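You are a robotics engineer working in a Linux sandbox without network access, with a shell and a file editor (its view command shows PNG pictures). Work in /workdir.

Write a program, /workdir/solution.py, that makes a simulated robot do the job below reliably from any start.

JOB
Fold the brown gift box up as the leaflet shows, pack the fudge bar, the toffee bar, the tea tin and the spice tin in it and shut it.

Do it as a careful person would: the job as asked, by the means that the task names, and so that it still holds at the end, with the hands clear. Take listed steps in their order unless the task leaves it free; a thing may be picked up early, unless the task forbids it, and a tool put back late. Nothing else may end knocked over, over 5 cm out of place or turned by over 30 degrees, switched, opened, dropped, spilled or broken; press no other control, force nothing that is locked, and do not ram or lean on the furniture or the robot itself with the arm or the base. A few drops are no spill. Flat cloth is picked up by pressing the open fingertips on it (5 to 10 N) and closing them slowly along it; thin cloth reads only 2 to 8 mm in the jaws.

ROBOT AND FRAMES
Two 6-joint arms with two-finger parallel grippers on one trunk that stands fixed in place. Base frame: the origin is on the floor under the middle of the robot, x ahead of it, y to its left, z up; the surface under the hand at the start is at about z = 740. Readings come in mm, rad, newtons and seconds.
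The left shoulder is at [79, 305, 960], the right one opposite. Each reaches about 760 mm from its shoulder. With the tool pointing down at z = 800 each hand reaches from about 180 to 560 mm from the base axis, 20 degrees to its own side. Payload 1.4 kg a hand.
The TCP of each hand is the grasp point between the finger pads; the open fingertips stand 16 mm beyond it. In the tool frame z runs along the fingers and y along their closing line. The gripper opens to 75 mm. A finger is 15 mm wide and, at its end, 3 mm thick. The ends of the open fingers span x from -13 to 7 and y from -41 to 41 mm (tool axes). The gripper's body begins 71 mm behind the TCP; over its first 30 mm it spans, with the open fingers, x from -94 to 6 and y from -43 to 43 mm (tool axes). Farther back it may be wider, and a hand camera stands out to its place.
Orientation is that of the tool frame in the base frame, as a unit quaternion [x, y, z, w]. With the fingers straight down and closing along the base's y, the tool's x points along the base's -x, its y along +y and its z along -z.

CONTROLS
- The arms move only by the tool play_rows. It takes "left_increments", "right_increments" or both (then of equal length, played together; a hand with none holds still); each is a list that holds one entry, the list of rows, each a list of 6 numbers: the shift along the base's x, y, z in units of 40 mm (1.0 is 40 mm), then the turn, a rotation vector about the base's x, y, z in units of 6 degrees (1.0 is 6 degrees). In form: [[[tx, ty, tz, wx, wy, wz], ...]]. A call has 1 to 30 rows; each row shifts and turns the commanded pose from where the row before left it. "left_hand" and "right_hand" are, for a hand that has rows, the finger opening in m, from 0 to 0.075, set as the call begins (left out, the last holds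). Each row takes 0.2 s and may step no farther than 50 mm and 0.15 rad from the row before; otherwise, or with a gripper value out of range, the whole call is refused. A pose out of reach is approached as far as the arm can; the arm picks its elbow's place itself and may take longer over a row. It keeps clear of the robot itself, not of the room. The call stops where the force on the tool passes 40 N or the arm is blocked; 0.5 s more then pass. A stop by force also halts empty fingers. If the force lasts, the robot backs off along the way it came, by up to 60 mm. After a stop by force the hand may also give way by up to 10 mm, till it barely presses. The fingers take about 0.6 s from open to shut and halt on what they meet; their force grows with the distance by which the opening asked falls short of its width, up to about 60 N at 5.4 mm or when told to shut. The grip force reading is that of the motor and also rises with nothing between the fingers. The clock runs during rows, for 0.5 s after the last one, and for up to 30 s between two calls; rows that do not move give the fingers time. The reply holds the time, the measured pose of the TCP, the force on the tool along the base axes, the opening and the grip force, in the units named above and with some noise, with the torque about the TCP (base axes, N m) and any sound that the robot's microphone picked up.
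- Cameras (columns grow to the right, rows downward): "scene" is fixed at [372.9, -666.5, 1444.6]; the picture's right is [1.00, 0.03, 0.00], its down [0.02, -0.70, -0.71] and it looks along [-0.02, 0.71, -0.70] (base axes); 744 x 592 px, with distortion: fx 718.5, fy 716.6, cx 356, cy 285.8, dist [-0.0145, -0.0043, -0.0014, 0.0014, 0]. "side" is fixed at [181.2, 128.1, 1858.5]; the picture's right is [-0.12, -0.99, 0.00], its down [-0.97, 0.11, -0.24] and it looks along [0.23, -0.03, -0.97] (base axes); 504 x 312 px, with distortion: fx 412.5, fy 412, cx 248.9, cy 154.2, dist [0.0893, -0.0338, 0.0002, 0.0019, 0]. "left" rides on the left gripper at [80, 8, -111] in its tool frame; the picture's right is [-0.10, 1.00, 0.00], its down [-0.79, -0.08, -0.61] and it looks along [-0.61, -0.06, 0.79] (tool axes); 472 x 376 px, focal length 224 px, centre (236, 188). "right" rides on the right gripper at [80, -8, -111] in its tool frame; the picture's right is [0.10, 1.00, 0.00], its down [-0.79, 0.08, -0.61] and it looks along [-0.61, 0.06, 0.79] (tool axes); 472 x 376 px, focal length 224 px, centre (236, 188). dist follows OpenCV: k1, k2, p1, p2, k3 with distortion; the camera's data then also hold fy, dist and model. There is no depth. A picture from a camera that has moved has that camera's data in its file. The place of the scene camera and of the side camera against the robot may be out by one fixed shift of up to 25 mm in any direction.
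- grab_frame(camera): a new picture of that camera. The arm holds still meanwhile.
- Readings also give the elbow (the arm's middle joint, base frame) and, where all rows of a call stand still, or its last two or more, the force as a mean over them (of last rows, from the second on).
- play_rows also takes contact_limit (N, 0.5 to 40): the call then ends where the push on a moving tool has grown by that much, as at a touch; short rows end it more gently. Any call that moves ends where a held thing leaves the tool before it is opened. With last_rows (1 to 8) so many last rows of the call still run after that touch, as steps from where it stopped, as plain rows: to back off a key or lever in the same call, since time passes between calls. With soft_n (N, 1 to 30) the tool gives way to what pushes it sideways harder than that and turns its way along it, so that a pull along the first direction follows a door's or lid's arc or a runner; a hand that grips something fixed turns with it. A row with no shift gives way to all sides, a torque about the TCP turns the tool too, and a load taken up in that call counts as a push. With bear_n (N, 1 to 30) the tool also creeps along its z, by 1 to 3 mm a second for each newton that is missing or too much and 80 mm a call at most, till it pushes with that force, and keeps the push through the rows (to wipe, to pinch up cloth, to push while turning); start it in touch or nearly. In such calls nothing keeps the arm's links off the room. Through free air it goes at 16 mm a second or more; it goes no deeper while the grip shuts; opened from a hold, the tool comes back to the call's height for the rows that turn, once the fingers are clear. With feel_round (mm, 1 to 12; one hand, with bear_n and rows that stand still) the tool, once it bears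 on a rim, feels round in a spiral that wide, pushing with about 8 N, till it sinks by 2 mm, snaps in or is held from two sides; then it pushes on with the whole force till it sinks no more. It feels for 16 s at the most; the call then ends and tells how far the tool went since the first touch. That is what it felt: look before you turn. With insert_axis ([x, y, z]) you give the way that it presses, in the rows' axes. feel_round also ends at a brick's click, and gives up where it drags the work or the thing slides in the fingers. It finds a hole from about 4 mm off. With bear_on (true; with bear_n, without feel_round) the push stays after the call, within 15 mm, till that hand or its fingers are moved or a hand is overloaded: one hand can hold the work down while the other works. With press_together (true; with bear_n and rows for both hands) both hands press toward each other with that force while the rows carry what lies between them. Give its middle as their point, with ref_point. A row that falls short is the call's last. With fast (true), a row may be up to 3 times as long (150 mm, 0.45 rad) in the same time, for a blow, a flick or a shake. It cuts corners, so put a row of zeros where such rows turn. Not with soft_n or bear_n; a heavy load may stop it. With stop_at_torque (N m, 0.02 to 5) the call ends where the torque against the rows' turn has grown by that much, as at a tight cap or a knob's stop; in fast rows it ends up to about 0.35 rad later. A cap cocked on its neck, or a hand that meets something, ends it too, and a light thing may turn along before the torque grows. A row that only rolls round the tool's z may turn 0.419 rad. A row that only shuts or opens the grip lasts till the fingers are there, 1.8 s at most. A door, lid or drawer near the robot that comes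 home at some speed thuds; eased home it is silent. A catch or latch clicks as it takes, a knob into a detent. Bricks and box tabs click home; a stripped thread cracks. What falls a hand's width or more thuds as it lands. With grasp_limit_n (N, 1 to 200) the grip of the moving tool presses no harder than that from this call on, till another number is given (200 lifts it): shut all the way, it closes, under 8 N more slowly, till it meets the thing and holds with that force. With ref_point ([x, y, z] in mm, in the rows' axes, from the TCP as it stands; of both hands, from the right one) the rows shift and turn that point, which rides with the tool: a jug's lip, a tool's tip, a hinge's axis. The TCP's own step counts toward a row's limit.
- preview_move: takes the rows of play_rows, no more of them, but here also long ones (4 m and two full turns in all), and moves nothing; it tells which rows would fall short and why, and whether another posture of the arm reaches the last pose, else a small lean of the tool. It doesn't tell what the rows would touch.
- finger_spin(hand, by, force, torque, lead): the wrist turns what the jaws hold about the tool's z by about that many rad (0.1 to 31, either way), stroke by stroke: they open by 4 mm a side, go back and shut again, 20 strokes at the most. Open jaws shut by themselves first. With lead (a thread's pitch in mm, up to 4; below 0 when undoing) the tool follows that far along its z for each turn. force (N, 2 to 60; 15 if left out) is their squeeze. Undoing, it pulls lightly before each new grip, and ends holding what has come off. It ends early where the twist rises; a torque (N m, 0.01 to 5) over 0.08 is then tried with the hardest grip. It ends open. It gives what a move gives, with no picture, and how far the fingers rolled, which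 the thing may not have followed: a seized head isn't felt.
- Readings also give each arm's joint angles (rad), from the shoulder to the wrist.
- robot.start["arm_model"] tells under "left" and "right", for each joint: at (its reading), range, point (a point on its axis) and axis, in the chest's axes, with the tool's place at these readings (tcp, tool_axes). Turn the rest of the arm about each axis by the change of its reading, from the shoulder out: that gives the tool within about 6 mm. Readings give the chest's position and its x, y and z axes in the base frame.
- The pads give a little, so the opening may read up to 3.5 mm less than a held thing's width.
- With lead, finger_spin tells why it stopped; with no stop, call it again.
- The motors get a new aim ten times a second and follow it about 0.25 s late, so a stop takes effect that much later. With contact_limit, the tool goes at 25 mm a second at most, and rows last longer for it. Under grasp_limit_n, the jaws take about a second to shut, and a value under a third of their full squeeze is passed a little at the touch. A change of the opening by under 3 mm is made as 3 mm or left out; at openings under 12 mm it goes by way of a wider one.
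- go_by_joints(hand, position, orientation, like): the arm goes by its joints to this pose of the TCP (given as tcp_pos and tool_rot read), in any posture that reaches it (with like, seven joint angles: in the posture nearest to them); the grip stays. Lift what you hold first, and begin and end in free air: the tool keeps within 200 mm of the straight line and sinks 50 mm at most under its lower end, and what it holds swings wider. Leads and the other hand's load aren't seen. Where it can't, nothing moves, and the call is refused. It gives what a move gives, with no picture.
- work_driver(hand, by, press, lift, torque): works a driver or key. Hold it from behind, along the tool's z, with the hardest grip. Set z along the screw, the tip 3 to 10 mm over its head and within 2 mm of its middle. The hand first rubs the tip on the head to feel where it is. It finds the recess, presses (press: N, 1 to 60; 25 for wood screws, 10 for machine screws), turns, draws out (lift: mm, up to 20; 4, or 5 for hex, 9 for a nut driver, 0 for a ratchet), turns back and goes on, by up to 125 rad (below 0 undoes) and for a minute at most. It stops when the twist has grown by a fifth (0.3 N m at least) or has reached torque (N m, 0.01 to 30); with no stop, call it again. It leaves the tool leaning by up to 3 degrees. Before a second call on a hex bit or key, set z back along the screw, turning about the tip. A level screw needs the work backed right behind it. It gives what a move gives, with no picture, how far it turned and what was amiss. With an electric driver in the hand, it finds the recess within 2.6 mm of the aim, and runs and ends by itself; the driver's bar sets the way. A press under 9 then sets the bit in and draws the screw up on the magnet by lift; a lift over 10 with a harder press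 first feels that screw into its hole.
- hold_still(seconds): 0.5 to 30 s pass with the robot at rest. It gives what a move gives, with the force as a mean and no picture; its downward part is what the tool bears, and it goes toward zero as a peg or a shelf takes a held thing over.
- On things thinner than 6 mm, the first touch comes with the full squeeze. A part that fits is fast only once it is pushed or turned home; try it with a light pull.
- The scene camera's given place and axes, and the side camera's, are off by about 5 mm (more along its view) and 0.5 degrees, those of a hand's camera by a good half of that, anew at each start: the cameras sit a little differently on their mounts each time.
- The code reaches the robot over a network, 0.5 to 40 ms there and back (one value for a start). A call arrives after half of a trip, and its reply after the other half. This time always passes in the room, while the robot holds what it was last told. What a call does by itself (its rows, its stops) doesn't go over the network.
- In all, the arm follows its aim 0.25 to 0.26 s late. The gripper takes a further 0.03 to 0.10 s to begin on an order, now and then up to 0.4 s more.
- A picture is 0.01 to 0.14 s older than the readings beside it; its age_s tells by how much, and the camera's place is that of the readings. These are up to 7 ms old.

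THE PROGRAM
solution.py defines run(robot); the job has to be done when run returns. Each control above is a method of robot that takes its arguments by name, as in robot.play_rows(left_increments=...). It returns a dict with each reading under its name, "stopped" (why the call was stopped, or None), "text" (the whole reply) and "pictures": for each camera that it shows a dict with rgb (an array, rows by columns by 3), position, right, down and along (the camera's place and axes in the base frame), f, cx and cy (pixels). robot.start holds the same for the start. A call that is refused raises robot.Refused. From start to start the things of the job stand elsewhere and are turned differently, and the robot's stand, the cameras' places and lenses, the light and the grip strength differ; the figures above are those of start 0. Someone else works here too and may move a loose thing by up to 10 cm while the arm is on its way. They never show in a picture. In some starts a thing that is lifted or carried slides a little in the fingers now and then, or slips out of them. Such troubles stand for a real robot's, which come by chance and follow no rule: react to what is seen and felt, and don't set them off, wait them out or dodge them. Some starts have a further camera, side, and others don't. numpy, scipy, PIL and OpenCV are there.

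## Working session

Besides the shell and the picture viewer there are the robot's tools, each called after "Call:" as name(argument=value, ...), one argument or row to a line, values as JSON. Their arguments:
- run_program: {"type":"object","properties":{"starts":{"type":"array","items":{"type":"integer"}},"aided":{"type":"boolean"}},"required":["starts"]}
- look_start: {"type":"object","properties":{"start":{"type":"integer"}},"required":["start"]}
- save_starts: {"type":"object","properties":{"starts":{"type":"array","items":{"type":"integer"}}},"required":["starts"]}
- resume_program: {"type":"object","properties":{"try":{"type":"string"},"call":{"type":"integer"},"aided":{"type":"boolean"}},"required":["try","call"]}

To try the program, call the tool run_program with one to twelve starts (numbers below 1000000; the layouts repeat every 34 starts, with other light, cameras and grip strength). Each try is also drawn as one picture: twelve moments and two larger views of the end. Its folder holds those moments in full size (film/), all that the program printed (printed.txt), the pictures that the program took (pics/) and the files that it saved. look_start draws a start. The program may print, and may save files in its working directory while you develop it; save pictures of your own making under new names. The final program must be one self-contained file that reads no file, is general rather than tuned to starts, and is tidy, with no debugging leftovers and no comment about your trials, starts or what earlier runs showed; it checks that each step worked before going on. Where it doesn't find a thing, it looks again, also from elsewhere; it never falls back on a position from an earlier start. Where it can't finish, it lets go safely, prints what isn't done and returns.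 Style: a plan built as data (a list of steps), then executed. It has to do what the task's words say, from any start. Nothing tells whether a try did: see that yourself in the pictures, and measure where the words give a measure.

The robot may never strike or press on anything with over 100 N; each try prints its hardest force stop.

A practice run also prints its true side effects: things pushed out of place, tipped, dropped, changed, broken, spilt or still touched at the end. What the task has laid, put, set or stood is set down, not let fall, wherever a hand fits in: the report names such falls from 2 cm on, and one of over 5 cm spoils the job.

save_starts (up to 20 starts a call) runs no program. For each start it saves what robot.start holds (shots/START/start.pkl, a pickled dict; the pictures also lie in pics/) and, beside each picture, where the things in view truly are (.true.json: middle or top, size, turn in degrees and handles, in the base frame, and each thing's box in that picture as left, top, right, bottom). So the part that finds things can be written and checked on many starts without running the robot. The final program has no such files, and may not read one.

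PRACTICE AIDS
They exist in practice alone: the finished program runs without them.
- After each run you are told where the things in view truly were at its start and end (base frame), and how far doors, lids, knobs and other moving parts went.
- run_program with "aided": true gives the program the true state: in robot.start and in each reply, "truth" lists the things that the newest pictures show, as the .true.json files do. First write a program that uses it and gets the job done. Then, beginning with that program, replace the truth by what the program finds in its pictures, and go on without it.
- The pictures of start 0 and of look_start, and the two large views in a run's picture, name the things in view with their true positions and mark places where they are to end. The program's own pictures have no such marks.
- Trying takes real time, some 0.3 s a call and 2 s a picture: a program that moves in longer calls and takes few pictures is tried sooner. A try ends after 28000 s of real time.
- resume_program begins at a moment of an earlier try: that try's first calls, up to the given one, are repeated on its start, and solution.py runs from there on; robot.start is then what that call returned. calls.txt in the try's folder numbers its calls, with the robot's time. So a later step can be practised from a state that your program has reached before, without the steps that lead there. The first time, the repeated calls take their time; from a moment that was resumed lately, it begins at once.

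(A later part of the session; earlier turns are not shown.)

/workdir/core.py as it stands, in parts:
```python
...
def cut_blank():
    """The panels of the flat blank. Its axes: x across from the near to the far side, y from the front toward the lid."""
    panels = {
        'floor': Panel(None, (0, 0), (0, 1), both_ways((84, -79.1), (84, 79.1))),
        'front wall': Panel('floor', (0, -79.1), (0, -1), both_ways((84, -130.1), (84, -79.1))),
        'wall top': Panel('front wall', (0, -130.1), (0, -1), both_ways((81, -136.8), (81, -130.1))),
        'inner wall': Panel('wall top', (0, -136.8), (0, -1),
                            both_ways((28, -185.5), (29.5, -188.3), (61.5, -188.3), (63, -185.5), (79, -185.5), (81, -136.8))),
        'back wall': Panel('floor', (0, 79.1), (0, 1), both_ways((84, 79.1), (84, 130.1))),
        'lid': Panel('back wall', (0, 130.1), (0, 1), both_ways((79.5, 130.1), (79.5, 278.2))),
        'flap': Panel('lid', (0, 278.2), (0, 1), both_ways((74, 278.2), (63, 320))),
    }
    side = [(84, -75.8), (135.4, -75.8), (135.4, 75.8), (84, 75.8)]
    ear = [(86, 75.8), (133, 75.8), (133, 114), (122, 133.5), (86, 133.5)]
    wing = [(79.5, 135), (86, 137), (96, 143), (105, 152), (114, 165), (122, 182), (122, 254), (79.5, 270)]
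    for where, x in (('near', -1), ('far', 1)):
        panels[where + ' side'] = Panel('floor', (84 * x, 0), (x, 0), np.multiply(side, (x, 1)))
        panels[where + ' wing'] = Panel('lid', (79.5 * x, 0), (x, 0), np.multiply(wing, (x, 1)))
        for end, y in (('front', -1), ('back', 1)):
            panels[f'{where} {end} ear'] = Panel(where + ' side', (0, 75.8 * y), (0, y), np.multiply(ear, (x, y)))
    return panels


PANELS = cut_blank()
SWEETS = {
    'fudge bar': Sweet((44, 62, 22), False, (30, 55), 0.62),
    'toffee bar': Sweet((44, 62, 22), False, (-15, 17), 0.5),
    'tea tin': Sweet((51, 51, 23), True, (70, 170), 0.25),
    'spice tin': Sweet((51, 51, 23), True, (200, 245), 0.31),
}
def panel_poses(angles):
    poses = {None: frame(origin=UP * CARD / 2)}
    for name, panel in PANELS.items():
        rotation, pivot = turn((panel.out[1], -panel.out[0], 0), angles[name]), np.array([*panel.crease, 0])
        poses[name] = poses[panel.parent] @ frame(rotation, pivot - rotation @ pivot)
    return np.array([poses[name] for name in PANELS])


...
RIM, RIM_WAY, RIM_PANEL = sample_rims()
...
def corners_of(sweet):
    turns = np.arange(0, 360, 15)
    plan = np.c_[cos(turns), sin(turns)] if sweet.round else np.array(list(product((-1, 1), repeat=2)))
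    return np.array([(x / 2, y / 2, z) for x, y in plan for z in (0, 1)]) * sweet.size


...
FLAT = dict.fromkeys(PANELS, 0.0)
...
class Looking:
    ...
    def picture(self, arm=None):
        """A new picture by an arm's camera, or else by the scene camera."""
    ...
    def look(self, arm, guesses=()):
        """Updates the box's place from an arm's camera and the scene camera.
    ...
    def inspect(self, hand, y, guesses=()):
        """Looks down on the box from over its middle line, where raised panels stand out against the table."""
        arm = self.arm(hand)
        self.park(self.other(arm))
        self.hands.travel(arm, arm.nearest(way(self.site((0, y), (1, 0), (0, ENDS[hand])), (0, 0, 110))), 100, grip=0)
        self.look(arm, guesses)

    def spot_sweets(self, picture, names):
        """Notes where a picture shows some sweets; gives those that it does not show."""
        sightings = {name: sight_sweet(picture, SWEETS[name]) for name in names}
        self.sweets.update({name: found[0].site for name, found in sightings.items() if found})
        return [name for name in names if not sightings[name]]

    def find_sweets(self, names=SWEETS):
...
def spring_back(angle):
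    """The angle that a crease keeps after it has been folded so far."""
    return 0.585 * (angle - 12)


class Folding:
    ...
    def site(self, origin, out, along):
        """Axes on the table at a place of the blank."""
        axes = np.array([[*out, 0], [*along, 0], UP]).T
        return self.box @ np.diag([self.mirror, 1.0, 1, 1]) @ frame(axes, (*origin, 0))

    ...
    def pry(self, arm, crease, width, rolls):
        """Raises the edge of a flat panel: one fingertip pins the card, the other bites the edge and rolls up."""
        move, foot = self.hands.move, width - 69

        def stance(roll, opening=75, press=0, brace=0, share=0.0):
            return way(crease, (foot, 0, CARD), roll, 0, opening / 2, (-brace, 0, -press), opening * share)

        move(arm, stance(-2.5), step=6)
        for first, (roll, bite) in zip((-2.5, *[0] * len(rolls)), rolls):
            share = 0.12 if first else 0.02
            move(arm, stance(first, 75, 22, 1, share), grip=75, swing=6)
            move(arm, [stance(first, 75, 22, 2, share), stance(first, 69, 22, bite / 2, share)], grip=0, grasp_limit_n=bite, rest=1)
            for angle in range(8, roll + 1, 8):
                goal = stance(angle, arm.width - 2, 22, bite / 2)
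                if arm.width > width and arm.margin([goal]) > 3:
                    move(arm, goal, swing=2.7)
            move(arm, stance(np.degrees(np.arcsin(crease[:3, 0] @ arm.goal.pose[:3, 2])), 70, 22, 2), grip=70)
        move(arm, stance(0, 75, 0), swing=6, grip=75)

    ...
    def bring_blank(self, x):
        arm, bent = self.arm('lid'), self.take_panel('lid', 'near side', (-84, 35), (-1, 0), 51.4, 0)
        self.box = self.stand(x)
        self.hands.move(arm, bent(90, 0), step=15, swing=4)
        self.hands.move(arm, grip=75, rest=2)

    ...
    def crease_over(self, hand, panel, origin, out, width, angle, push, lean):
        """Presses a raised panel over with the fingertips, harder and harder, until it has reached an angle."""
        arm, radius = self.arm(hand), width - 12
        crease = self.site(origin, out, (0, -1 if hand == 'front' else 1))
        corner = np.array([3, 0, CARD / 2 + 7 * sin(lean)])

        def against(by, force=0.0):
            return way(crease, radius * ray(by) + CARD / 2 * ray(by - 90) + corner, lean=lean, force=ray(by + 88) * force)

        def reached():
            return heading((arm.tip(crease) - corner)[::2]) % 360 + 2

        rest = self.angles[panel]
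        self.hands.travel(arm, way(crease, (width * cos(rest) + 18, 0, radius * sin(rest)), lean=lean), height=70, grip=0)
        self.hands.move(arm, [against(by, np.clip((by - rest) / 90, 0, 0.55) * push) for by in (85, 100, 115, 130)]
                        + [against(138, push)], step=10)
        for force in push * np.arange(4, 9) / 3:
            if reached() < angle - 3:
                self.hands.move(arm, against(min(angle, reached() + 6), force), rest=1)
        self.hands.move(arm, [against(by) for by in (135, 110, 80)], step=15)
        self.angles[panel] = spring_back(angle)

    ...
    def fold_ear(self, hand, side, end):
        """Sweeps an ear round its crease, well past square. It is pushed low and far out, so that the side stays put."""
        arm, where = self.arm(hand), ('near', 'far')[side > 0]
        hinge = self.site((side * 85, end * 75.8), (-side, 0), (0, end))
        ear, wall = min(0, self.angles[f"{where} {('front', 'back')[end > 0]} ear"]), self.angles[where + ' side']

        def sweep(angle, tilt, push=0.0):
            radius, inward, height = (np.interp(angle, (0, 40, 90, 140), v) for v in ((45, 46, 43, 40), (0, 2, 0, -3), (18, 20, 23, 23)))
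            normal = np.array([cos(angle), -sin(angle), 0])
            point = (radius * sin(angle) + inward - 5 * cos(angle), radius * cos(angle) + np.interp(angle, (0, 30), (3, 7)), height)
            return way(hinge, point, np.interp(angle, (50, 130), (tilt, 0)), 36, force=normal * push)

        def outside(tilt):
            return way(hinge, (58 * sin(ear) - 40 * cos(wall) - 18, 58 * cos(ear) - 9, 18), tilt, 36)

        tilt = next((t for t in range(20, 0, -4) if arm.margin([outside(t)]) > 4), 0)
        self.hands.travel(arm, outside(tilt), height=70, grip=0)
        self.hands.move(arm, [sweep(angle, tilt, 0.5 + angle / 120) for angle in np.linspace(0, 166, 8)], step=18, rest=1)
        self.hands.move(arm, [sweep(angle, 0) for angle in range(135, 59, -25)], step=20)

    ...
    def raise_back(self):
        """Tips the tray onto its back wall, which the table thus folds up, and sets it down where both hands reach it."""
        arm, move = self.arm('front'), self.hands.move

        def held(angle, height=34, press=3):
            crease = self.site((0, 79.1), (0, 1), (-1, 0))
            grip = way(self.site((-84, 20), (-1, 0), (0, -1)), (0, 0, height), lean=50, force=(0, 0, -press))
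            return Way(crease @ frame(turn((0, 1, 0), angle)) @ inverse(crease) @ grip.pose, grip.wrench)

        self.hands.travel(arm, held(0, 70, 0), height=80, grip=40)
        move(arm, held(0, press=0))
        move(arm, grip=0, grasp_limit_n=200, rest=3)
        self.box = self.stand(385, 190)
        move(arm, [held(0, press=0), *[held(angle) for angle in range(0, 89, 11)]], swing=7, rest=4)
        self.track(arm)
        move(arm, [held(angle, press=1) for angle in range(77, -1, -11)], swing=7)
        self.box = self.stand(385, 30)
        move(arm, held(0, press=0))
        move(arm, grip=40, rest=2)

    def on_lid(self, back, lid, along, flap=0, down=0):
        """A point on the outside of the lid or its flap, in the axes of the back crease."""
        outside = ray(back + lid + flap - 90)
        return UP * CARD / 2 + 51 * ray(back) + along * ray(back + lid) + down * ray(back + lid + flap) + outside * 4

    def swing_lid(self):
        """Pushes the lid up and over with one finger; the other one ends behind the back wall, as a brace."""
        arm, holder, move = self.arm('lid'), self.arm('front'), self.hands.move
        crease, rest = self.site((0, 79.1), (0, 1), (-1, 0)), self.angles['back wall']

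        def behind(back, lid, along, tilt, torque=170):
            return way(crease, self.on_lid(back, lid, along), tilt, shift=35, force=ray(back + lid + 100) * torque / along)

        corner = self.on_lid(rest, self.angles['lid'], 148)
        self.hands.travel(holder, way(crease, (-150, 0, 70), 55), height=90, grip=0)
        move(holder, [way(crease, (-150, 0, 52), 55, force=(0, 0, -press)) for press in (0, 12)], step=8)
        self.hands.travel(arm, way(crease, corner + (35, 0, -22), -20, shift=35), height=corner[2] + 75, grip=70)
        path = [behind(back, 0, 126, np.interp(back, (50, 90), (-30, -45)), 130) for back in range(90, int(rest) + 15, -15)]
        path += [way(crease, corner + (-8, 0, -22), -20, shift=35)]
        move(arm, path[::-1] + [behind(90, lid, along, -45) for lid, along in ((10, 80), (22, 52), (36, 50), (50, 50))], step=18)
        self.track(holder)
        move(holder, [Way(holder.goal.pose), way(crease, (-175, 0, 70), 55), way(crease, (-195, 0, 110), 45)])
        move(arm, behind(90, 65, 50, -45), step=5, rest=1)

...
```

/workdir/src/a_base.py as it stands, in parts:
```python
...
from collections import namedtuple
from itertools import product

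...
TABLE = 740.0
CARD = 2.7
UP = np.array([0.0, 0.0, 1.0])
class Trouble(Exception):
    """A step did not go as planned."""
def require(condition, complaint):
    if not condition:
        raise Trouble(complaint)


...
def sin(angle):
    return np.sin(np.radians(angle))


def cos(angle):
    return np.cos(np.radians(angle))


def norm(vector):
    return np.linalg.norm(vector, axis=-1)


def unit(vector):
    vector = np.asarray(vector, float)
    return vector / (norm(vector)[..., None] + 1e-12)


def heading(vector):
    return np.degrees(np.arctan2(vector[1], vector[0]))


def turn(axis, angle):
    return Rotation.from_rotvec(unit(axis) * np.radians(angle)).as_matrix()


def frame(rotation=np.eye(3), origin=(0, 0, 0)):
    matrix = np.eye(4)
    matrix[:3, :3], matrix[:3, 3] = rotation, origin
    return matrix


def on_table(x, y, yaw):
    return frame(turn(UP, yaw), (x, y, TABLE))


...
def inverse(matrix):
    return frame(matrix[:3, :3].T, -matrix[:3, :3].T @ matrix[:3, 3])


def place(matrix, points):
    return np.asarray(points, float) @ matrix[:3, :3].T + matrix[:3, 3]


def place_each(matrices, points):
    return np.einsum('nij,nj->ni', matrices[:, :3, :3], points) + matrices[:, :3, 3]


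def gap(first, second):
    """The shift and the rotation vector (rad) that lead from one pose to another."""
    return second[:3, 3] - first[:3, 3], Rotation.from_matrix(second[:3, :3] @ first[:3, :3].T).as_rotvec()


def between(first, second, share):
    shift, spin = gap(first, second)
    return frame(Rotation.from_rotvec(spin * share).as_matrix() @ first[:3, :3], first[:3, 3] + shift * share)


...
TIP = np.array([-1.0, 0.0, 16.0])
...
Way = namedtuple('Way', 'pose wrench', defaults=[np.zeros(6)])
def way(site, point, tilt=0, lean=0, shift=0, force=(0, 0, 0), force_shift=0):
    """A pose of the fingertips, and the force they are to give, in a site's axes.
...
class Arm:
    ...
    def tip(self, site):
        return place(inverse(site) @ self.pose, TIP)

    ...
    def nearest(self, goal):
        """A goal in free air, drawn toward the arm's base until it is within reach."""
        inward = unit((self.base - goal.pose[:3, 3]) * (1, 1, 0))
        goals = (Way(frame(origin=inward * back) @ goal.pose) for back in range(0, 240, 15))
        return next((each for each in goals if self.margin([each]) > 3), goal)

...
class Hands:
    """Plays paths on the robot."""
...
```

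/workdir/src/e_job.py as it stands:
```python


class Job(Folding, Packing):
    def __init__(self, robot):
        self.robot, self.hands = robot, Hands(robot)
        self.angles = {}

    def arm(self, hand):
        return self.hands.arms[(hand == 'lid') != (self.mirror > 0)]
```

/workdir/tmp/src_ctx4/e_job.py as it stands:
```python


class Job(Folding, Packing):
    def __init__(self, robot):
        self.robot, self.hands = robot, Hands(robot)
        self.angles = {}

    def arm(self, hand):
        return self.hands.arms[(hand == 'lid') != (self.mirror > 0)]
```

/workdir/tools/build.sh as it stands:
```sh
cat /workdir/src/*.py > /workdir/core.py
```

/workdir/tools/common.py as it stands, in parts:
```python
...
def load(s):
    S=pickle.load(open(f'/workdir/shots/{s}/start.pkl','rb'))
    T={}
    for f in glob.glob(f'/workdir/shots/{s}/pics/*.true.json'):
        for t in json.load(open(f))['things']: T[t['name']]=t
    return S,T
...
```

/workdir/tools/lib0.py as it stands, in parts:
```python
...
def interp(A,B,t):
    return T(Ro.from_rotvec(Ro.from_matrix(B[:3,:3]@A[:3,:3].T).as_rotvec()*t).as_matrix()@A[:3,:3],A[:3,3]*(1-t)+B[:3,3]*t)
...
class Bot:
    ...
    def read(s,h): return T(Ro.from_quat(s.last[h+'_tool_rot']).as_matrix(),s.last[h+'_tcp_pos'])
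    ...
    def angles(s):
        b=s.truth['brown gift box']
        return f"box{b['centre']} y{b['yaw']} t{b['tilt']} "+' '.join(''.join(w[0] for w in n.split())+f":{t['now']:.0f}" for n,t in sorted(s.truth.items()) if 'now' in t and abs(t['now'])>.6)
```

```bash
cd /workdir; cat > src/d_fold.py <<'E'


# ---------------------------------------------------------------- folding

ENDS = {'front': -1, 'lid': 1}
SIDE_HOLDS = [('lid', 35), ('front', -25), ('lid', 55), ('front', -55), ('lid', 0), ('front', 0)]
Pin = namedtuple('Pin', 'y tilt lean')


def ray(angle):
    return np.array([cos(angle), 0, sin(angle)])


def spring_back(angle):
    """The angle that a crease keeps after it has been folded so far."""
    return 0.585 * (angle - 12)


def width_of(panel):
    return (np.subtract(PANELS[panel].outline, PANELS[panel].crease) @ PANELS[panel].out).max()


def bends(panel, *angles):
    return [{panel: angle} for angle in angles]


class Folding:
    """The hand work on the card. The 'front' hand works at the front wall's end of the box, the 'lid' hand at the other."""

    def site(self, origin, out, along):
        """Axes on the table at a place of the blank."""
        return self.box @ frame(np.array([[*out, 0], [*along, 0], UP]).T, (*origin, 0))

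    def crease(self, panel, hand=None, at=0):
        """Axes on a crease: x outward over the panel, y along the crease toward the hand's camera."""
        (x, y), out = PANELS[panel].crease, PANELS[panel].out
        return self.site((x, at), out, (0, ENDS[hand])) if out[0] else self.site((at, y), out, (-1, 0))

    def stand(self, x, aside=100):
        """The pose in which the box lies across in front of the robot, with the middle of its floor at x."""
        return frame(np.diag([1, self.mirror, 1]), (x, -self.mirror * aside, TABLE))

    def rim(self):
        return place_each((self.box @ panel_poses(self.angles))[RIM_PANEL], RIM)

    def travel(self, arm, goal, grip=None):
        self.hands.travel(arm, goal, max(70, self.rim()[:, 2].max() - TABLE + 25), grip)

    def park(self, *arms):
        for arm in arms:
            goal = way(on_table(330, arm.side * 320, 90 - 70 * arm.side), (0, 0, 190), lean=20)
            shift, spin = gap(arm.goal.pose, goal.pose)
            if norm(shift) > 45 or norm(spin) > 0.3:
                self.hands.travel(arm, goal, 190, grip=75)

    def approach(self, arm, goal, grip, guesses=()):
        """Goes to a goal that is given in terms of the box's place, until the box is seen to be still there."""
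        for _ in range(3):
            aim = goal()
            self.travel(arm, arm.nearest(aim), grip)
            self.look(arm, guesses)
            if norm(gap(aim.pose, goal().pose)[0]) < 20:
                return
        raise Trouble('the box does not stay put')

    def pry(self, arm, crease, width, strokes):
        """Raises the edge of a flat panel: one fingertip pins the card, the other bites the edge and rolls up."""
        move, foot = self.hands.move, width - 69

        def stance(roll, opening=75, press=0, brace=0, share=0.0):
            return way(crease, (foot, 0, CARD), roll, 0, opening / 2, (-brace, 0, -press), opening * share)

        move(arm, way(crease, (width - 32, 0, 15)), step=15)
        move(arm, stance(-2.5), step=6)
        for first, (roll, bite) in zip((-2.5, 0), strokes):
            share = 0.12 if first else 0.02
            move(arm, stance(first, 75, 22, 1, share), grip=75, swing=6)
            move(arm, [stance(first, 75, 22, 2, share), stance(first, 69, 22, bite / 2, share)], grip=0, grasp_limit_n=bite, rest=1)
            for angle in range(8, roll + 1, 8):
                goal = stance(angle, arm.width - 2, 22, bite / 2)
                if arm.width > width and arm.margin([goal]) > 3:
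                    move(arm, goal, swing=2.7)
            move(arm, stance(np.degrees(np.arcsin(crease[:3, 0] @ arm.goal.pose[:3, 2])), 70, 22, 2), grip=70)
        move(arm, stance(0, 75, 0), swing=6, grip=75)

    def pinch(self, panel, hand, at, lean=0):
        """Shuts the jaws on a raised panel, which stands it up between them; gives the hand's way for each angle of the fold."""
        arm, move, width = self.arm(hand), self.hands.move, width_of(panel)
        middle = width / 2 * min(1, 1.2 * cos(self.angles[panel]))
        self.approach(arm, lambda: way(self.crease(panel, hand, at), (middle, 0, 65), lean=lean), 75)
        crease, low = self.crease(panel, hand, at), 4 + 7 * sin(lean)
        move(arm, way(crease, (middle, 0, low + 5), lean=lean))
        move(arm, way(crease, (middle, 0, low), lean=lean))
        move(arm, [way(crease, (share * middle, 0, low), lean=lean) for share in (1, 1, 0.8, 0.4, 0)], grip=0, rest=2)
        move(arm, way(crease, (0, 0, arm.tip(crease)[2]), lean=lean, force=(0, 0, -4)))
        require(0.8 < arm.width < 5, f'the {panel} is not between the fingers')
        reach, self.angles[panel] = arm.tip(crease)[2], max(self.angles[panel], spring_back(90))
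        return lambda by, press=4: way(self.crease(panel, hand, at), reach * ray(by) + UP * 2 * (press == 0), by - 90, lean,
                                       force=(0, 0, -press))

    def choose_hold(self, panel, holds):
        """The first hand and place along a panel's crease that are well within reach."""
        def margin(hold):
            crease = self.crease(panel, *hold)
            goals = [way(crease, (25, 0, 20)), way(crease, (0, 0, 4))]
            goals += [way(crease, (-18, 0, CARD), 24, 0, 30, (-5, 0, -22))] * (self.angles[panel] < 15)
            return min(self.arm(hold[0]).margin(goals), 7)

        return max(holds, key=margin)

    def drag(self, arm, bent, goal):
        start, path = self.box, []
        for share in np.linspace(0, 1, 5):
            self.box = between(start, goal, share)
            path.append(bent(90, 0))
        self.hands.move(arm, path, step=15, swing=4)

    def shift_box(self, x, aside=100):
        """Slides the box back to where it is worked on, if it has left that place."""
        shift, spin = gap(self.box, self.stand(x, aside))
        if abs(shift[0]) > 14 or abs(shift[1]) > 25 or np.degrees(norm(spin)) > 5:
            hand, at = self.choose_hold('near side', SIDE_HOLDS[1:])
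            self.park(self.other(self.arm(hand)))
            self.drag(self.arm(hand), self.pinch('near side', hand, at), self.stand(x, aside))
            self.hands.move(self.arm(hand), grip=40, rest=2)
            self.inspect(hand, at)

    def fold_panel(self, panel, holds, angle, folded_at, left_at):
        """Pries a panel up, folds it so far over that it stays up, and slides the box to where it is needed next."""
        def check(*angles):
            self.travel(arm, arm.nearest(way(self.crease(panel, hand, at), (-85, 0, 85))), 75)
            self.look(arm, [bends(panel, *angles)])

        for attempt in range(5):
            hand, at = self.choose_hold(panel, holds)
            arm, width = self.arm(hand), width_of(panel)
            self.park(self.other(arm))
            if self.angles[panel] > 17 - attempt:
                break
            self.approach(arm, lambda: way(self.crease(panel, hand, at), (width - 32, 0, 60)), 75)
            self.pry(arm, self.crease(panel, hand, at), width, [(16, 12), (32, 10)][int(self.angles[panel] > 7):])
            check(4, 20)
        bent = self.pinch(panel, hand, at)
        self.drag(arm, bent, self.stand(folded_at))
        self.hands.move(arm, [bent(by) for by in np.linspace(90, angle, 6)], swing=6, rest=1)
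        path, self.angles[panel] = [bent(by) for by in np.linspace(angle, 90, 4)], spring_back(angle)
        self.box = self.stand(left_at)
        self.hands.move(arm, [*path, bent(90, 0)], swing=7, step=15)
        self.hands.move(arm, grip=40, rest=2)
        check(10, 40, spring_back(angle))
        require(self.angles[panel] > spring_back(angle) - 18, f'the {panel} does not stay up')

    def pin(self, hand, y, tilt, lean):
        """Lets the other hand pin the card to the table, with shut fingers that lean away from this hand."""
        arm, end = self.other(self.arm(hand)), ENDS[hand]
        self.travel(self.arm(hand), way(self.site((0, y + 170 * end), (1, 0), (0, end)), (0, 0, 90), lean=25))
        site = self.site((0, y), (0, end), (-1, 0))
        self.travel(arm, way(site, (0, 0, 25), tilt, lean), 0)
        self.hands.move(arm, [way(site, (0, 0, 5), tilt, lean, force=(0, 0, -press)) for press in (0, 16)], step=8)

    def press_over(self, panel, hand, at, angle, push, lean):
        """Presses a raised panel over with the fingertips, harder and harder, until it has reached an angle."""
        arm, width, rest = self.arm(hand), width_of(panel), self.angles[panel]
        radius, corner = width - 12, np.array([3, 0, CARD / 2 + 7 * sin(lean)])
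        self.approach(arm, lambda: way(self.crease(panel, hand, at), (width * cos(rest) + 18, 0, 75), lean=lean), 0)
        crease = self.crease(panel, hand, at)

        def against(by, force=0.0):
            return way(crease, radius * ray(by) + CARD / 2 * ray(by - 90) + corner, lean=lean, force=ray(by + 88) * force)

        def reached():
            return heading((arm.tip(crease) - corner)[::2]) % 360 + 2

        self.hands.move(arm, way(crease, (width * cos(rest) + 18, 0, radius * sin(rest)), lean=lean))
        self.hands.move(arm, [against(by, np.clip((by - rest) / 90, 0, 0.55) * push) for by in (85, 100, 115, 130)]
                        + [against(138, push)], step=10)
        for force in push * np.arange(4, 9) / 3:
            if reached() < angle - 3:
                self.hands.move(arm, against(min(angle, reached() + 6), force), rest=1)
        self.angles[panel] = spring_back(min(angle, reached()))
        self.hands.move(arm, [against(by) for by in (135, 110, 80)], step=15)

    def sweep_ear(self, ear, hand):
        """Sweeps an ear round its crease, well past square. It is pushed low and far out, so that the side stays put."""
        arm, side, end = self.arm(hand), PANELS[PANELS[ear].parent].out[0], ENDS[hand]
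        rest, wall = min(0, self.angles[ear]), self.angles[PANELS[ear].parent]

        def hinge():
            return self.site((side * 85, end * 75.8), (-side, 0), (0, end))

        def sweep(angle, tilt, push=0.0):
            radius, inward, height = (np.interp(angle, (0, 40, 90, 140), v) for v in ((45, 46, 43, 40), (0, 2, 0, -3), (18, 20, 23, 23)))
            point = (radius * sin(angle) + inward - 5 * cos(angle), radius * cos(angle) + np.interp(angle, (0, 30), (3, 7)), height)
            return way(hinge(), point, np.interp(angle, (50, 130), (tilt, 0)), 36, force=(push * cos(angle), -push * sin(angle), 0))

        def outside(tilt, height=18):
            return way(hinge(), (58 * sin(rest) - 40 * cos(wall) - 18, 58 * cos(rest) - 9, height), tilt, 36)

        tilt = next((t for t in range(20, 0, -4) if arm.margin([outside(t)]) > 4), 0)
        self.approach(arm, lambda: outside(tilt, 72), 0)
        self.hands.move(arm, arm.nearest(outside(tilt)), step=15)
        self.hands.move(arm, [sweep(angle, tilt, 0.5 + angle / 120) for angle in np.linspace(0, 166, 8)], step=18, rest=1)
        self.hands.move(arm, [sweep(angle, 0) for angle in range(135, 59, -25)], step=20)
        self.angles[ear] = spring_back(162)

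    def square_up(self, panels, hand, pin, at, stroke, *details):
        """Works on some panels, while the other hand pins the card, until they are seen to stay about square."""
        for attempt in range(3):
            slack = [panel for panel in panels if self.angles[panel] < (83, 80, 72)[attempt]]
            if slack:
                self.shift_box(390)
                self.pin(hand, *pin)
                for panel in slack:
                    stroke(self, panel, hand, *details)
                self.inspect(hand, at, [bends(panel, 0, 30, 60, 88) for panel in panels])
        require(min(self.angles[panel] for panel in panels) > 65, 'a panel does not stay folded')

    def fold_ears(self, ears, hand, pin):
        self.inspect(hand, 75 * ENDS[hand], [bends(ear, -40, -15, 20, 88) for ear in ears])
        self.square_up(ears, hand, pin, 75 * ENDS[hand], Folding.sweep_ear)

    def start_front(self):
        """Tips the box onto its front wall, which the table then bends up far enough for a finger to get under it."""
        arm = self.arm('front')
        self.shift_box(390)
        self.park(self.other(arm))
        held, crease = self.pinch('near side', 'front', -25, -5)(88, 3), self.crease('front wall')
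        path = [Way(crease @ frame(turn((0, 1, 0), angle)) @ inverse(crease) @ held.pose, held.wrench) for angle in range(0, 61, 15)]
        self.hands.move(arm, path, swing=7.5, rest=1)
        self.hands.move(arm, path[-2::-1], swing=7.5)
        self.hands.move(arm, grip=40, rest=2)
        self.angles['front wall'] = 20
        self.inspect('front', -170, [bends('front wall', 5, 25)])
        require(self.angles['front wall'] > 11, 'the front wall does not stay up')

    def roll_front(self):
        """Scoops the front wall up and rolls the inner wall over the ears."""
        arm, move, crease = self.arm('front'), self.hands.move, self.crease('front wall')

        def scoop(angle):
            return way(crease, 88 * ray(angle), np.interp(angle, (40, 80), (-45, -30)), force=ray(angle + 90) * min(2, angle / 25))

        def over(bend, push):
            point = UP * 52.4 + 6.7 * ray(90 + min(bend, 100)) + 35 * ray(90 + bend) + CARD / 2 * ray(bend)
            return way(crease, point, np.interp(bend, (100, 150), (-30, 0)), shift=25, force=ray(180 + bend) * push)

        self.travel(arm, way(crease, (125, 0, 60), -45), 0)
        move(arm, way(crease, (112, 0, 14), -45))
        move(arm, [scoop(angle) for angle in range(10, 71, 20)] + [way(crease, (28, 0, 68), -30)], step=14)
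        move(arm, grip=50, rest=1)
        move(arm, over(0, 2.5))
        move(arm, [over(bend, 4.5 + bend / 100) for bend in range(25, 151, 25)], step=6, swing=4)

    def seat_tabs(self):
        """Squeezes the inner wall against the front wall and slides its tabs down into their slots."""
        arm, move, crease = self.arm('front'), self.hands.move, self.crease('front wall')
        move(arm, way(crease, (-12, 0, 14)), step=6)
        move(arm, way(crease, (-5, 0, 22)), grip=0, step=2, rest=2)
        move(arm, way(crease, (-4, 0, 18), 4, force=(6, 0, 0)), grip=0, grasp_limit_n=11, rest=2)
        move(arm, way(crease, (-4, 0, 15), 4, force=(6, 0, -22)), step=1, rest=2)
        move(arm, way(crease, (-4, 0, 8)), grip=24)
        move(arm, way(crease, (-4, 0, 70)), step=15)

    def lock_front(self):
        arm, walls = self.arm('front'), ('front wall', 'wall top', 'inner wall')
        self.shift_box(390)
        self.pin('front', 5, 30, 15)
        self.roll_front()
        self.seat_tabs()
        self.angles.update(dict.fromkeys([*walls, 'near side', 'far side'], 90))
        self.inspect('front', -100, [[dict(zip(walls, state)) for state in ((90, 90, 90), (55, 45, 35), (45, 20, 0), (20, 0, 0))]])
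        require(self.angles['front wall'] > 78 and sum(self.angles[wall] for wall in walls) > 235, 'the front wall is not locked')
        top = self.site((0, -73), (1, 0), (0, -1))
        self.hands.move(arm, way(top, (0, 0, 68)))
        self.hands.move(arm, [way(top, (0, 0, 54), force=(0, 0, -press)) for press in (0, 24)], step=5, rest=2)
        self.hands.move(arm, [way(top, (0, 0, height)) for height in (54, 80)])

    def raise_back(self):
        """Tips the tray onto its back wall, which the table thus folds up, and sets it down where both hands reach it."""
        arm, move = self.arm('front'), self.hands.move

        def held(angle, height=34, press=3):
            crease = self.crease('back wall')
            grip = way(self.crease('near side', 'front', 20), (0, 0, height), lean=50, force=(0, 0, -press))
            return Way(crease @ frame(turn((0, 1, 0), angle)) @ inverse(crease) @ grip.pose, grip.wrench)

        self.shift_box(388)
        self.park(self.other(arm))
        self.approach(arm, lambda: held(0, 75, 0), 40)
        move(arm, held(0, press=0))
        move(arm, grip=0, rest=3)
        require(0.8 < arm.width < 5, 'the near side is not between the fingers')
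        self.box = self.stand(385, 190)
        move(arm, [held(0, press=0), *[held(angle) for angle in range(0, 89, 11)]], swing=7, rest=4)
        move(arm, [held(angle, press=1) for angle in range(77, -1, -11)], swing=7)
        self.box, self.angles['back wall'] = self.stand(385, 30), 32
        move(arm, held(0, press=0))
        move(arm, grip=40, rest=2)
        self.inspect('front', -20, [bends('back wall', 5, 20, 35, 50)])
        require(self.angles['back wall'] > 20, 'the back wall does not stay up')

    def swing_lid(self):
        """Pushes the lid up and over with one finger; the other one ends behind the back wall, as a brace."""
        arm, holder, move = self.arm('lid'), self.arm('front'), self.hands.move
        crease, rest = self.crease('back wall'), self.angles['back wall']

        def behind(back, lid, along, tilt, torque=170):
            return way(crease, on_lid(back, lid, along), tilt, shift=35, force=ray(back + lid + 100) * torque / along)

        corner = on_lid(rest, self.angles['lid'], 148)
        self.hands.travel(holder, way(crease, (-150, 0, 70), 55), height=90, grip=0)
        move(holder, [way(crease, (-150, 0, 52), 55, force=(0, 0, -press)) for press in (0, 12)], step=8)
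        self.hands.travel(arm, way(crease, corner + (35, 0, -22), -20, shift=35), height=corner[2] + 75, grip=70)
        path = [behind(back, 0, 126, np.interp(back, (50, 90), (-30, -45)), 130) for back in range(90, int(rest) + 15, -15)]
        path += [way(crease, corner + (-8, 0, -22), -20, shift=35)]
        move(arm, path[::-1] + [behind(90, lid, along, -45) for lid, along in ((10, 80), (22, 52), (36, 50), (50, 50))], step=18)
        move(holder, [Way(holder.goal.pose), way(crease, (-175, 0, 70), 55), way(crease, (-195, 0, 110), 45)])
        move(arm, behind(90, 65, 50, -45), step=5, rest=1)
        self.angles.update({'back wall': 90, 'lid': 65})
        self.look(holder, [bends('lid', 45, 65)])

    def tuck_flap(self):
        """Straddles the lid's corner, so that one finger steers the flap in behind the front wall, and presses the lid home."""
        arm, brace, move, crease = self.arm('front'), self.arm('lid'), self.hands.move, self.crease('back wall')
        lid = self.angles['lid']

        def fork(lid, inward, push=0, press=0, rise=0):
            return way(crease, on_lid(90, lid, 148 - inward) + UP * (rise - 3), 22, shift=-18.5, force=(push, 0, -press))

        def behind(lid, press):
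            return way(crease, on_lid(90, lid, 52), -36, shift=35, force=(0, 0, -press))

        move(arm, [fork(lid, -35, rise=35), fork(lid, 15, rise=35)], grip=37)
        move(arm, [fork(lid, 15), fork(65, 15, 0, 1), fork(66, 32, 5, 1.5)], step=6, rest=1)
        move(arm, fork(79, 30, 4, 3), step=6, rest=1)
        move(brace, behind(82, 6))
        move(arm, [fork(79, 22), fork(79, 5, rise=35)], step=10)
        move(brace, behind(90, 14), rest=1)
        move(arm, way(crease, (-135, 0, 85), 30), grip=0)
        move(arm, [way(crease, (-132, 0, 56), 30, force=(0, 0, -press)) for press in (2, 18)], step=8, rest=2)
        move(arm, [way(crease, (-132, 0, height), 30) for height in (56, 120)])
        move(brace, [behind(90, 0), Way(frame(origin=UP * 70) @ behind(90, 0).pose)])
        self.angles.update({'lid': 90, 'flap': 90})

    def shut_lid(self):
        states = [[{'back wall': back, 'lid': lid} for back, lid in ((30, 0), (50, 10), (55, 35), (88, 50), (88, 70), (90, 90))]]
        self.inspect('front', -20, states)
        self.shift_box(385, 30)
        self.swing_lid()
        self.tuck_flap()
        self.inspect('front', -60, states)
        require(self.angles['back wall'] + self.angles['lid'] > 174, 'the lid does not stay shut')
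E
python - <<'E'
s=open('/workdir/src/d_fold.py').read()
s=s.replace('''def bends(panel''','''def on_lid(back, lid, along):
    """A point on the outside of the lid, in the axes of the back crease."""
    return UP * CARD / 2 + 51 * ray(back) + along * ray(back + lid) + 4 * ray(back + lid - 90)


def bends(panel''')
open('/workdir/src/d_fold.py','w').write(s)
E
rm src/e_job.py
cat > src/e_pack.py <<'E'


# ---------------------------------------------------------------- packing

Grip = namedtuple('Grip', 'arm spin lean')
SLOTS = {(False, 'front'): (-36, -28), (True, 'front'): (36, -34), (False, 'lid'): (36, 32), (True, 'lid'): (-36, 38)}
UPRIGHT_LEANS, ALL_LEANS = (10, 20, 0, -10), (10, 20, 0, -10, 30, 40, 50)


def brushes(pose, points):
    """Whether the open hand in a pose would touch one of some points."""
    x, y, z = place(inverse(pose), points).T
    height = TIP[2] - z
    fingers = (height > -3) & (x < 12) & (x > -14 - height) & (abs(y) < 48 + height / 8)
    return (fingers & (x > -100) | (np.hypot(x - 80, z + 111) < 35) & (abs(y) < 40)).any()


class Packing:
    """Moves the sweets."""

    def obstacles(self, but):
        """Points on the raised edges of the box and on the sweets."""
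        rim = self.rim()
        tops = [place(site, corners_of(SWEETS[name])[1::2]) for name, site in self.sweets.items() if name != but]
        return np.vstack([rim[rim[:, 2] > TABLE + 8], *[(top[:, None] * 2 + top).reshape(-1, 3) / 3 for top in tops]])

    def choose_grip(self, name, site, leans):
        """The handiest grip on a sweet at a site that is within reach and clear of the other things, or None."""
        points, options = self.obstacles(name), []
        for arm, spin, lean in product(self.hands.arms, range(0, 360, 20 if SWEETS[name].round else 180), leans):
            toward = arm.base - site[:3, 3]
            twisted = np.degrees(np.arccos((site[:3, :3] @ turn(UP, spin))[:, 1] @ unit(toward)))
            if twisted < 125 and norm(toward) < 530 + 5 * abs(lean):
                options.append((norm(toward) / 8 + abs(lean - 10) + twisted / 8, Grip(arm, spin, lean)))
        for _, grip in sorted(options, key=lambda option: option[0]):
            path = [self.over(site, grip, height) for height in (40, 10)]
            if not brushes(path[1].pose, points) and grip.arm.margin(path) > 5:
                return grip
        return None

    def over(self, site, grip, height, along=0):
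        return way(site @ frame(turn(UP, grip.spin)), (0, along, height), lean=grip.lean)

    def is_packed(self, name):
        return (abs(place(inverse(self.box), self.sweets[name][:3, 3])[:2]) < (68, 62)).all()

    def hover(self, name):
        """Brings a hand over a sweet and sees it there; gives the grip, or None if the sweet is in the folded box."""
        for _ in range(5):
            site = self.sweets[name]
            if self.is_packed(name) and self.angles['front wall'] > 70:
                return None
            grip = self.choose_grip(name, site, UPRIGHT_LEANS) or self.choose_grip(name, site, ALL_LEANS)
            require(grip, f'the {name} cannot be reached')
            self.park(self.other(grip.arm))
            self.travel(grip.arm, grip.arm.nearest(self.over(site, grip, 65, 55 * sin(grip.lean))), 75)
            if self.spot_sweets(self.picture(grip.arm), [name]):
                self.park(grip.arm)
                self.find_sweets([name])
                continue
            shift, spin = gap(site, self.sweets[name])
            swing = 0 if SWEETS[name].round else (np.degrees(spin[2]) + 90) % 180 - 90
            site = self.sweets[name] = frame(origin=shift) @ site @ frame(turn(UP, swing))
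            if norm(shift) < 15 and abs(swing) < 15 and grip.arm.margin([self.over(site, grip, 40), self.over(site, grip, 10)]) > 1:
                return grip
        raise Trouble(f'the {name} does not stay put')

    def carry(self, name, grip, target, height):
        """Takes the sweet under the hand, sets it down at a target and looks at it there."""
        arm, move, source = grip.arm, self.hands.move, self.sweets[name]
        move(arm, self.over(source, grip, 40))
        move(arm, self.over(source, grip, 10), step=12)
        move(arm, grip=0, grasp_limit_n=15, rest=5)
        require(abs(arm.width - SWEETS[name].size[0]) < 7, f'the {name} is not between the fingers')
        _, along, low = arm.tip(source @ frame(turn(UP, grip.spin)))
        self.put_back = arm, self.over(source, grip, low, along), height
        self.hands.travel(arm, self.over(target, grip, min(height, 75), along), height)
        move(arm, self.over(target, grip, low - 1, along), step=12)
        self.put_back, self.sweets[name] = None, on_table(*target[:2, 3], heading(target[:, 0]))
        move(arm, grip=arm.width + 11, rest=1)
        move(arm, self.over(target, grip, 65, along))
        move(arm, grip=75)
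        require(not self.spot_sweets(self.picture(arm), [name]), f'the {name} is not where it was put')

    def is_in_the_way(self, spot, room):
        """Whether a spot lies where the box will be slid along or worked on."""
        outline = place(inverse(self.box), self.rim())[::3]
        swept = np.vstack([place(between(self.box, self.stand(380), share), outline) for share in np.linspace(0, 1, 8)])
        return norm(swept[:, :2] - spot).min() < 50 + room or spot[0] < 585 + room and -370 - room < spot[1] * self.mirror < 320 + room

    def set_aside(self, name, grip):
        """Moves the sweet under the hand to a free spot from which it can be packed."""
        others = [site[:2, 3] for other, site in self.sweets.items() if other != name]

        def cost(spot):
            crowd = max(0, 125 - min(norm(spot - other) for other in others))
            return crowd * 10 + 500 * self.is_in_the_way(spot, 15) + norm(spot - (430, 400 * grip.arm.side))

        for spot in sorted(np.array(list(product(range(370, 531, 20), range(340, 561, 20)))) * (1, grip.arm.side), key=cost)[:20]:
            target = on_table(*spot, heading(spot - grip.arm.base[:2]) + 90 - grip.spin)
            if grip.arm.margin([self.over(target, grip, 10), self.over(target, grip, 65)]) > 4:
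                return self.carry(name, grip, target, max(45, self.obstacles(name)[:, 2].max() - TABLE + 22))
        raise Trouble(f'there is no room for the {name}')

    def clear_way(self):
        self.park(*self.hands.arms)
        self.spot_sweets(self.picture(), SWEETS)
        for name in sorted(SWEETS, key=lambda name: not SWEETS[name].round):
            grip = self.is_in_the_way(self.sweets[name][:2, 3], 0) and self.hover(name)
            if grip:
                self.set_aside(name, grip)

    def pack(self, name):
        grip = self.hover(name)
        if grip and grip.lean not in UPRIGHT_LEANS:
            self.set_aside(name, grip)
            grip = self.hover(name)
        if grip:
            own = 'lid' if grip.arm is self.arm('lid') else 'front'
            taken = [place(inverse(self.box), site[:3, 3]) for other, site in self.sweets.items() if self.is_packed(other)]
            slots = [SLOTS[SWEETS[name].round, end] for end in sorted(ENDS, key=lambda end: end != own)]
            slot = max(slots, key=lambda slot: min([50] + [norm(spot[:2] - slot) for spot in taken]))
            target = on_table(*place(self.box, (*slot, 0))[:2], heading(self.box[:, 1] * ENDS[own]) - 90 - grip.spin)
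            self.carry(name, grip, frame(origin=UP * CARD) @ target, 80 if own == 'front' else self.rim()[:, 2].max() - TABLE + 45)
        require(self.is_packed(name), f'the {name} is not in the box')
E
cat > src/f_job.py <<'E'


# ---------------------------------------------------------------- the job

class Job(Looking, Folding, Packing):
    def __init__(self, robot):
        self.robot, self.hands = robot, Hands(robot)
        self.box, self.mirror, self.angles, self.sweets = None, 1, dict(FLAT), {}
        self.scene, self.put_back = None, None

    def arm(self, hand):
        return self.hands.arms[int(ENDS[hand] * self.mirror < 0)]

    def other(self, arm):
        return self.hands.arms[arm.side > 0]

    def let_go(self):
        """Sets down what is held, eases off and draws both hands away."""
        if self.put_back and self.put_back[0].width > 15:
            with suppress(Trouble):
                self.hands.travel(*self.put_back)
        self.put_back = None
        for arm in self.arm('front'), self.arm('lid'):
            with suppress(Trouble):
                here = arm.pose
                self.hands.move(arm, Way(here), grip=arm.width + 12 if arm.width > 0.8 else None, rest=1)
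                self.hands.move(arm, arm.nearest(Way(here @ frame(origin=(0, 0, -60)))), step=12)
        for arm in self.arm('front'), self.arm('lid'):
            with suppress(Trouble):
                self.park(arm)

    def take_stock(self):
        """Finds everything anew after a mishap."""
        if self.scene is not None:
            self.find_sweets([name for name in SWEETS if name not in self.sweets or not self.is_packed(name)])
            self.inspect('front', -60)

    def execute(self, step):
        for attempt in range(ATTEMPTS):
            try:
                if attempt:
                    self.take_stock()
                step.action(self, *step.details)
                return True
            except Trouble as trouble:
                print(f'{step.title}: {trouble}')
                self.let_go()
        return False


Step = namedtuple('Step', 'title action details', defaults=[()])
ATTEMPTS = 4
PLAN = [
    Step('find the box', Job.calibrate),
    Step('find the sweets', Job.find_sweets),
    Step('make room', Job.clear_way),
    Step('fold the near side up', Job.fold_panel, ('near side', SIDE_HOLDS, 120, 370, 370)),
    Step('fold the far side up', Job.fold_panel, ('far side', [('front', -20), ('front', -50)], 140, 370, 390)),
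    Step('square the sides', Job.square_up, (('far side', 'near side'), 'front', Pin(55, 25, 20), -75, Job.press_over, -30, 160, 9, 30)),
    Step('fold the front ears in', Job.fold_ears, (('far front ear', 'near front ear'), 'front', Pin(55, 25, 20))),
    Step('fold the back ears in', Job.fold_ears, (('far back ear', 'near back ear'), 'lid', Pin(-10, 30, 15))),
    Step('start the front wall', Job.start_front),
    Step('lock the front wall', Job.lock_front),
    Step('fold the near wing', Job.fold_panel, ('near wing', [('lid', 218)], 120, 385, 385)),
    Step('fold the far wing', Job.fold_panel, ('far wing', [('lid', 218)], 120, 385, 388)),
    Step('square the wings', Job.square_up, (('far wing', 'near wing'), 'lid', Pin(145, 30, 0), 240, Job.press_over, 222, 172, 6, 20)),
    Step('fold the flap', Job.fold_panel, ('flap', [('lid', 0)], 135, 385, 385)),
    Step('fold the back wall up', Job.raise_back),
    *[Step(f'pack the {name}', Job.pack, (name,)) for name in ('toffee bar', 'spice tin', 'fudge bar', 'tea tin')],
    Step('shut the lid', Job.shut_lid),
]


def run(robot):
    job = Job(robot)
    for number, step in enumerate(PLAN):
        if not job.execute(step):
            print('Not done:', ', '.join(step.title for step in PLAN[number:]))
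            return
    job.let_go()
    print('The box is folded, packed and shut.')
E
sed -i 's/^from itertools import product/from contextlib import suppress\nfrom itertools import product/' src/a_base.py; sh tools/build.sh; python -c "import core"; sed -n 1,200p runs/044_start13/trace.txt | sed -n '128,175p' | cut -c1-130
```

```text
   look 
== checkpoint h call 335
336 t427 travel:287<carry r e-2,0,-2 F0,-1,2 w75 
337 t428 carry:551 r e-4,0,-2 F-1,0,2 w75 
338 t432 carry:552 r e-4,1,-3 F0,-2,2 w42 
339 t434 travel:287<carry r e-3,0,-3 F2,1,0 w42 
340 t436 carry:554 r e-4,1,0 F0,0,2 w42 
341 t437 carry:555 r e-4,0,-2 F0,0,1 w51 
342 t438 carry:556 r e-1,1,0 F-2,-2,-2 w51 
343 t445 travel:287<carry r e-2,1,0 F-1,-1,2 w75 
344 t446 carry:551 r e-3,1,1 F-1,0,2 w75 
345 t449 carry:552 r e-5,0,-4 F-3,-1,1 w50 
346 t455 travel:287<carry r e-4,0,-5 F-1,0,1 w50 
347 t457 carry:554 r e-3,2,-1 F0,0,1 w50 
348 t458 carry:555 r e-3,2,-2 F-1,-2,2 w59 
349 t459 carry:556 r e-2,2,-1 F0,0,-1 w59 
350 t462 travel:287<park r e-4,2,-1 F2,0,1 w75 
351 t466 travel:287<carry l e1,-1,0 F-11,0,1 w75 
352 t467 carry:551 l e-2,-2,-1 F4,1,1 w75 
353 t471 carry:552 l e-4,-2,-5 F-5,0,2 w42 
354 t474 travel:287<carry l e-6,-2,-6 F0,0,-2 w42 
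355 t476 carry:554 l e-5,-3,-4 F1,1,1 w42 
356 t477 carry:555 l e-5,-2,-4 F0,0,2 w51 
357 t478 carry:556 l e-2,-1,-1 F1,0,-3 w51 
358 t481 travel:287<carry l e-1,-1,0 F-1,0,2 w75 
359 t482 carry:551 l e-3,-2,-2 F1,1,2 w75 
360 t486 carry:552 l e-5,-3,-4 F-2,0,1 w41 
361 t490 travel:287<carry l e-6,-3,-3 F2,-2,0 w41 
362 t492 carry:554 l e-5,-4,-1 F1,0,3 w41 
363 t493 carry:555 l e-4,-4,-1 F0,0,1 w50 
364 t494 carry:556 l e-3,-3,-3 F0,-1,-3 w50 
365 t498 travel:287<carry l e-3,1,-2 F0,1,2 w75 
366 t499 carry:551 l e-1,0,0 F1,1,2 w75 B:(383,-34,741,0,0) bw:28
367 t503 carry:552 l e-2,0,-2 F0,1,0 w50 B:(381,-35,741,3,0)
368 t507 travel:287<carry l e-3,-3,-1 F0,0,2 w50 
369 t509 carry:554 l e-4,-2,2 F-1,1,5 w50 
370 t510 carry:555 l e-6,0,-4 F0,0,0 w59 
371 t511 carry:556 l e-3,-2,-2 F-1,0,-2 w59 
372 t514 travel:287<park l e-2,0,-2 F2,1,0 w75 
   look 
== checkpoint i call 375
376 t518 travel:287<swing_lid r e-5,1,-2 F-4,0,2 w15 
377 t520 swing_lid:515 r e-3,3,3 F-2,0,13 w0 
378 t524 travel:287<swing_lid l e-2,-1,-4 F-2,-1,2 w72 
379 t529 swing_lid:519 l e-1,2,-6 F-3,4,4 w69 bw:90 lbe:90 l:46 rbe:90 wt:82
   look 
383 t531 swing_lid:521 r e-4,2,-2 F2,0,-2 w1 
384 t532 swing_lid:522 l e-2,2,-6 F-1,3,4 w69 l:64
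```

```bash
cd /workdir; df -h . | tail -1; du -sh runs; ls runs/044_start13 runs/044_start13/pics | head -24 | tr '\n' ' '; ls runs/044_start13/pics | wc -l; python - <<'E'
import pickle,cv2,glob
L=pickle.load(open('/workdir/runs/044_start13/log.pkl','rb'))['log'];print(len(L),[(l['tag'],l['cam']) for l in L[:4]])
print(L[0]['truth']['brown gift box'],L[0]['truth']['lid'],L[0]['truth']['tea tin'])
for f in sorted(glob.glob('/workdir/runs/044_start13/pics/*left.png'))[:3]:print(f,(cv2.imread(f)[...,::-1]==L[0]['pic']['rgb']).mean())
E
```

```text
/dev/vda        252G  2.6G   79G   4% /
735M	runs
runs/044_start13: calls.txt ck_e.pkl ck_f.pkl ck_g.pkl ck_h.pkl ck_i.pkl ck_j.pkl film film.png log.pkl pics printed.txt solution.py trace.txt  runs/044_start13/pics: 246_left.json 246_left.png 247_side.json 247_side.png 248_scene.json 248_scene.png 265_left.json 84
42 [('204', 'left'), ('205', 'side'), ('206', 'scene'), ('222', 'left')]
{'name': 'brown gift box', 'centre': [382.0, -99.0, 742.0], 'size': [168.0, 158.0, 3.0], 'yaw': 0.0, 'tilt': 0, 'foot_top_z': [740.0, 743.0]} {'name': 'brown gift box lid', 'centre': [382.0, 105.0, 741.0], 'moves': 'turns', 'axis': [1.0, 0.0, 0.0], 'pivot': [382.0, 31.0, 741.0], 'now': -0.0, 'shut_open': [90.0, 0.0]} {'name': 'tea tin', 'centre': [434.0, 304.0, 751.0], 'size': [51.0, 51.0, 23.0], 'yaw': -145.0, 'tilt': 0, 'foot_top_z': [740.0, 763.0]}
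/workdir/runs/044_start13/pics/246_left.png 1.0
/workdir/runs/044_start13/pics/265_left.png 0.0408872009856954
/workdir/runs/044_start13/pics/278_left.png 0.014436080057699243
```

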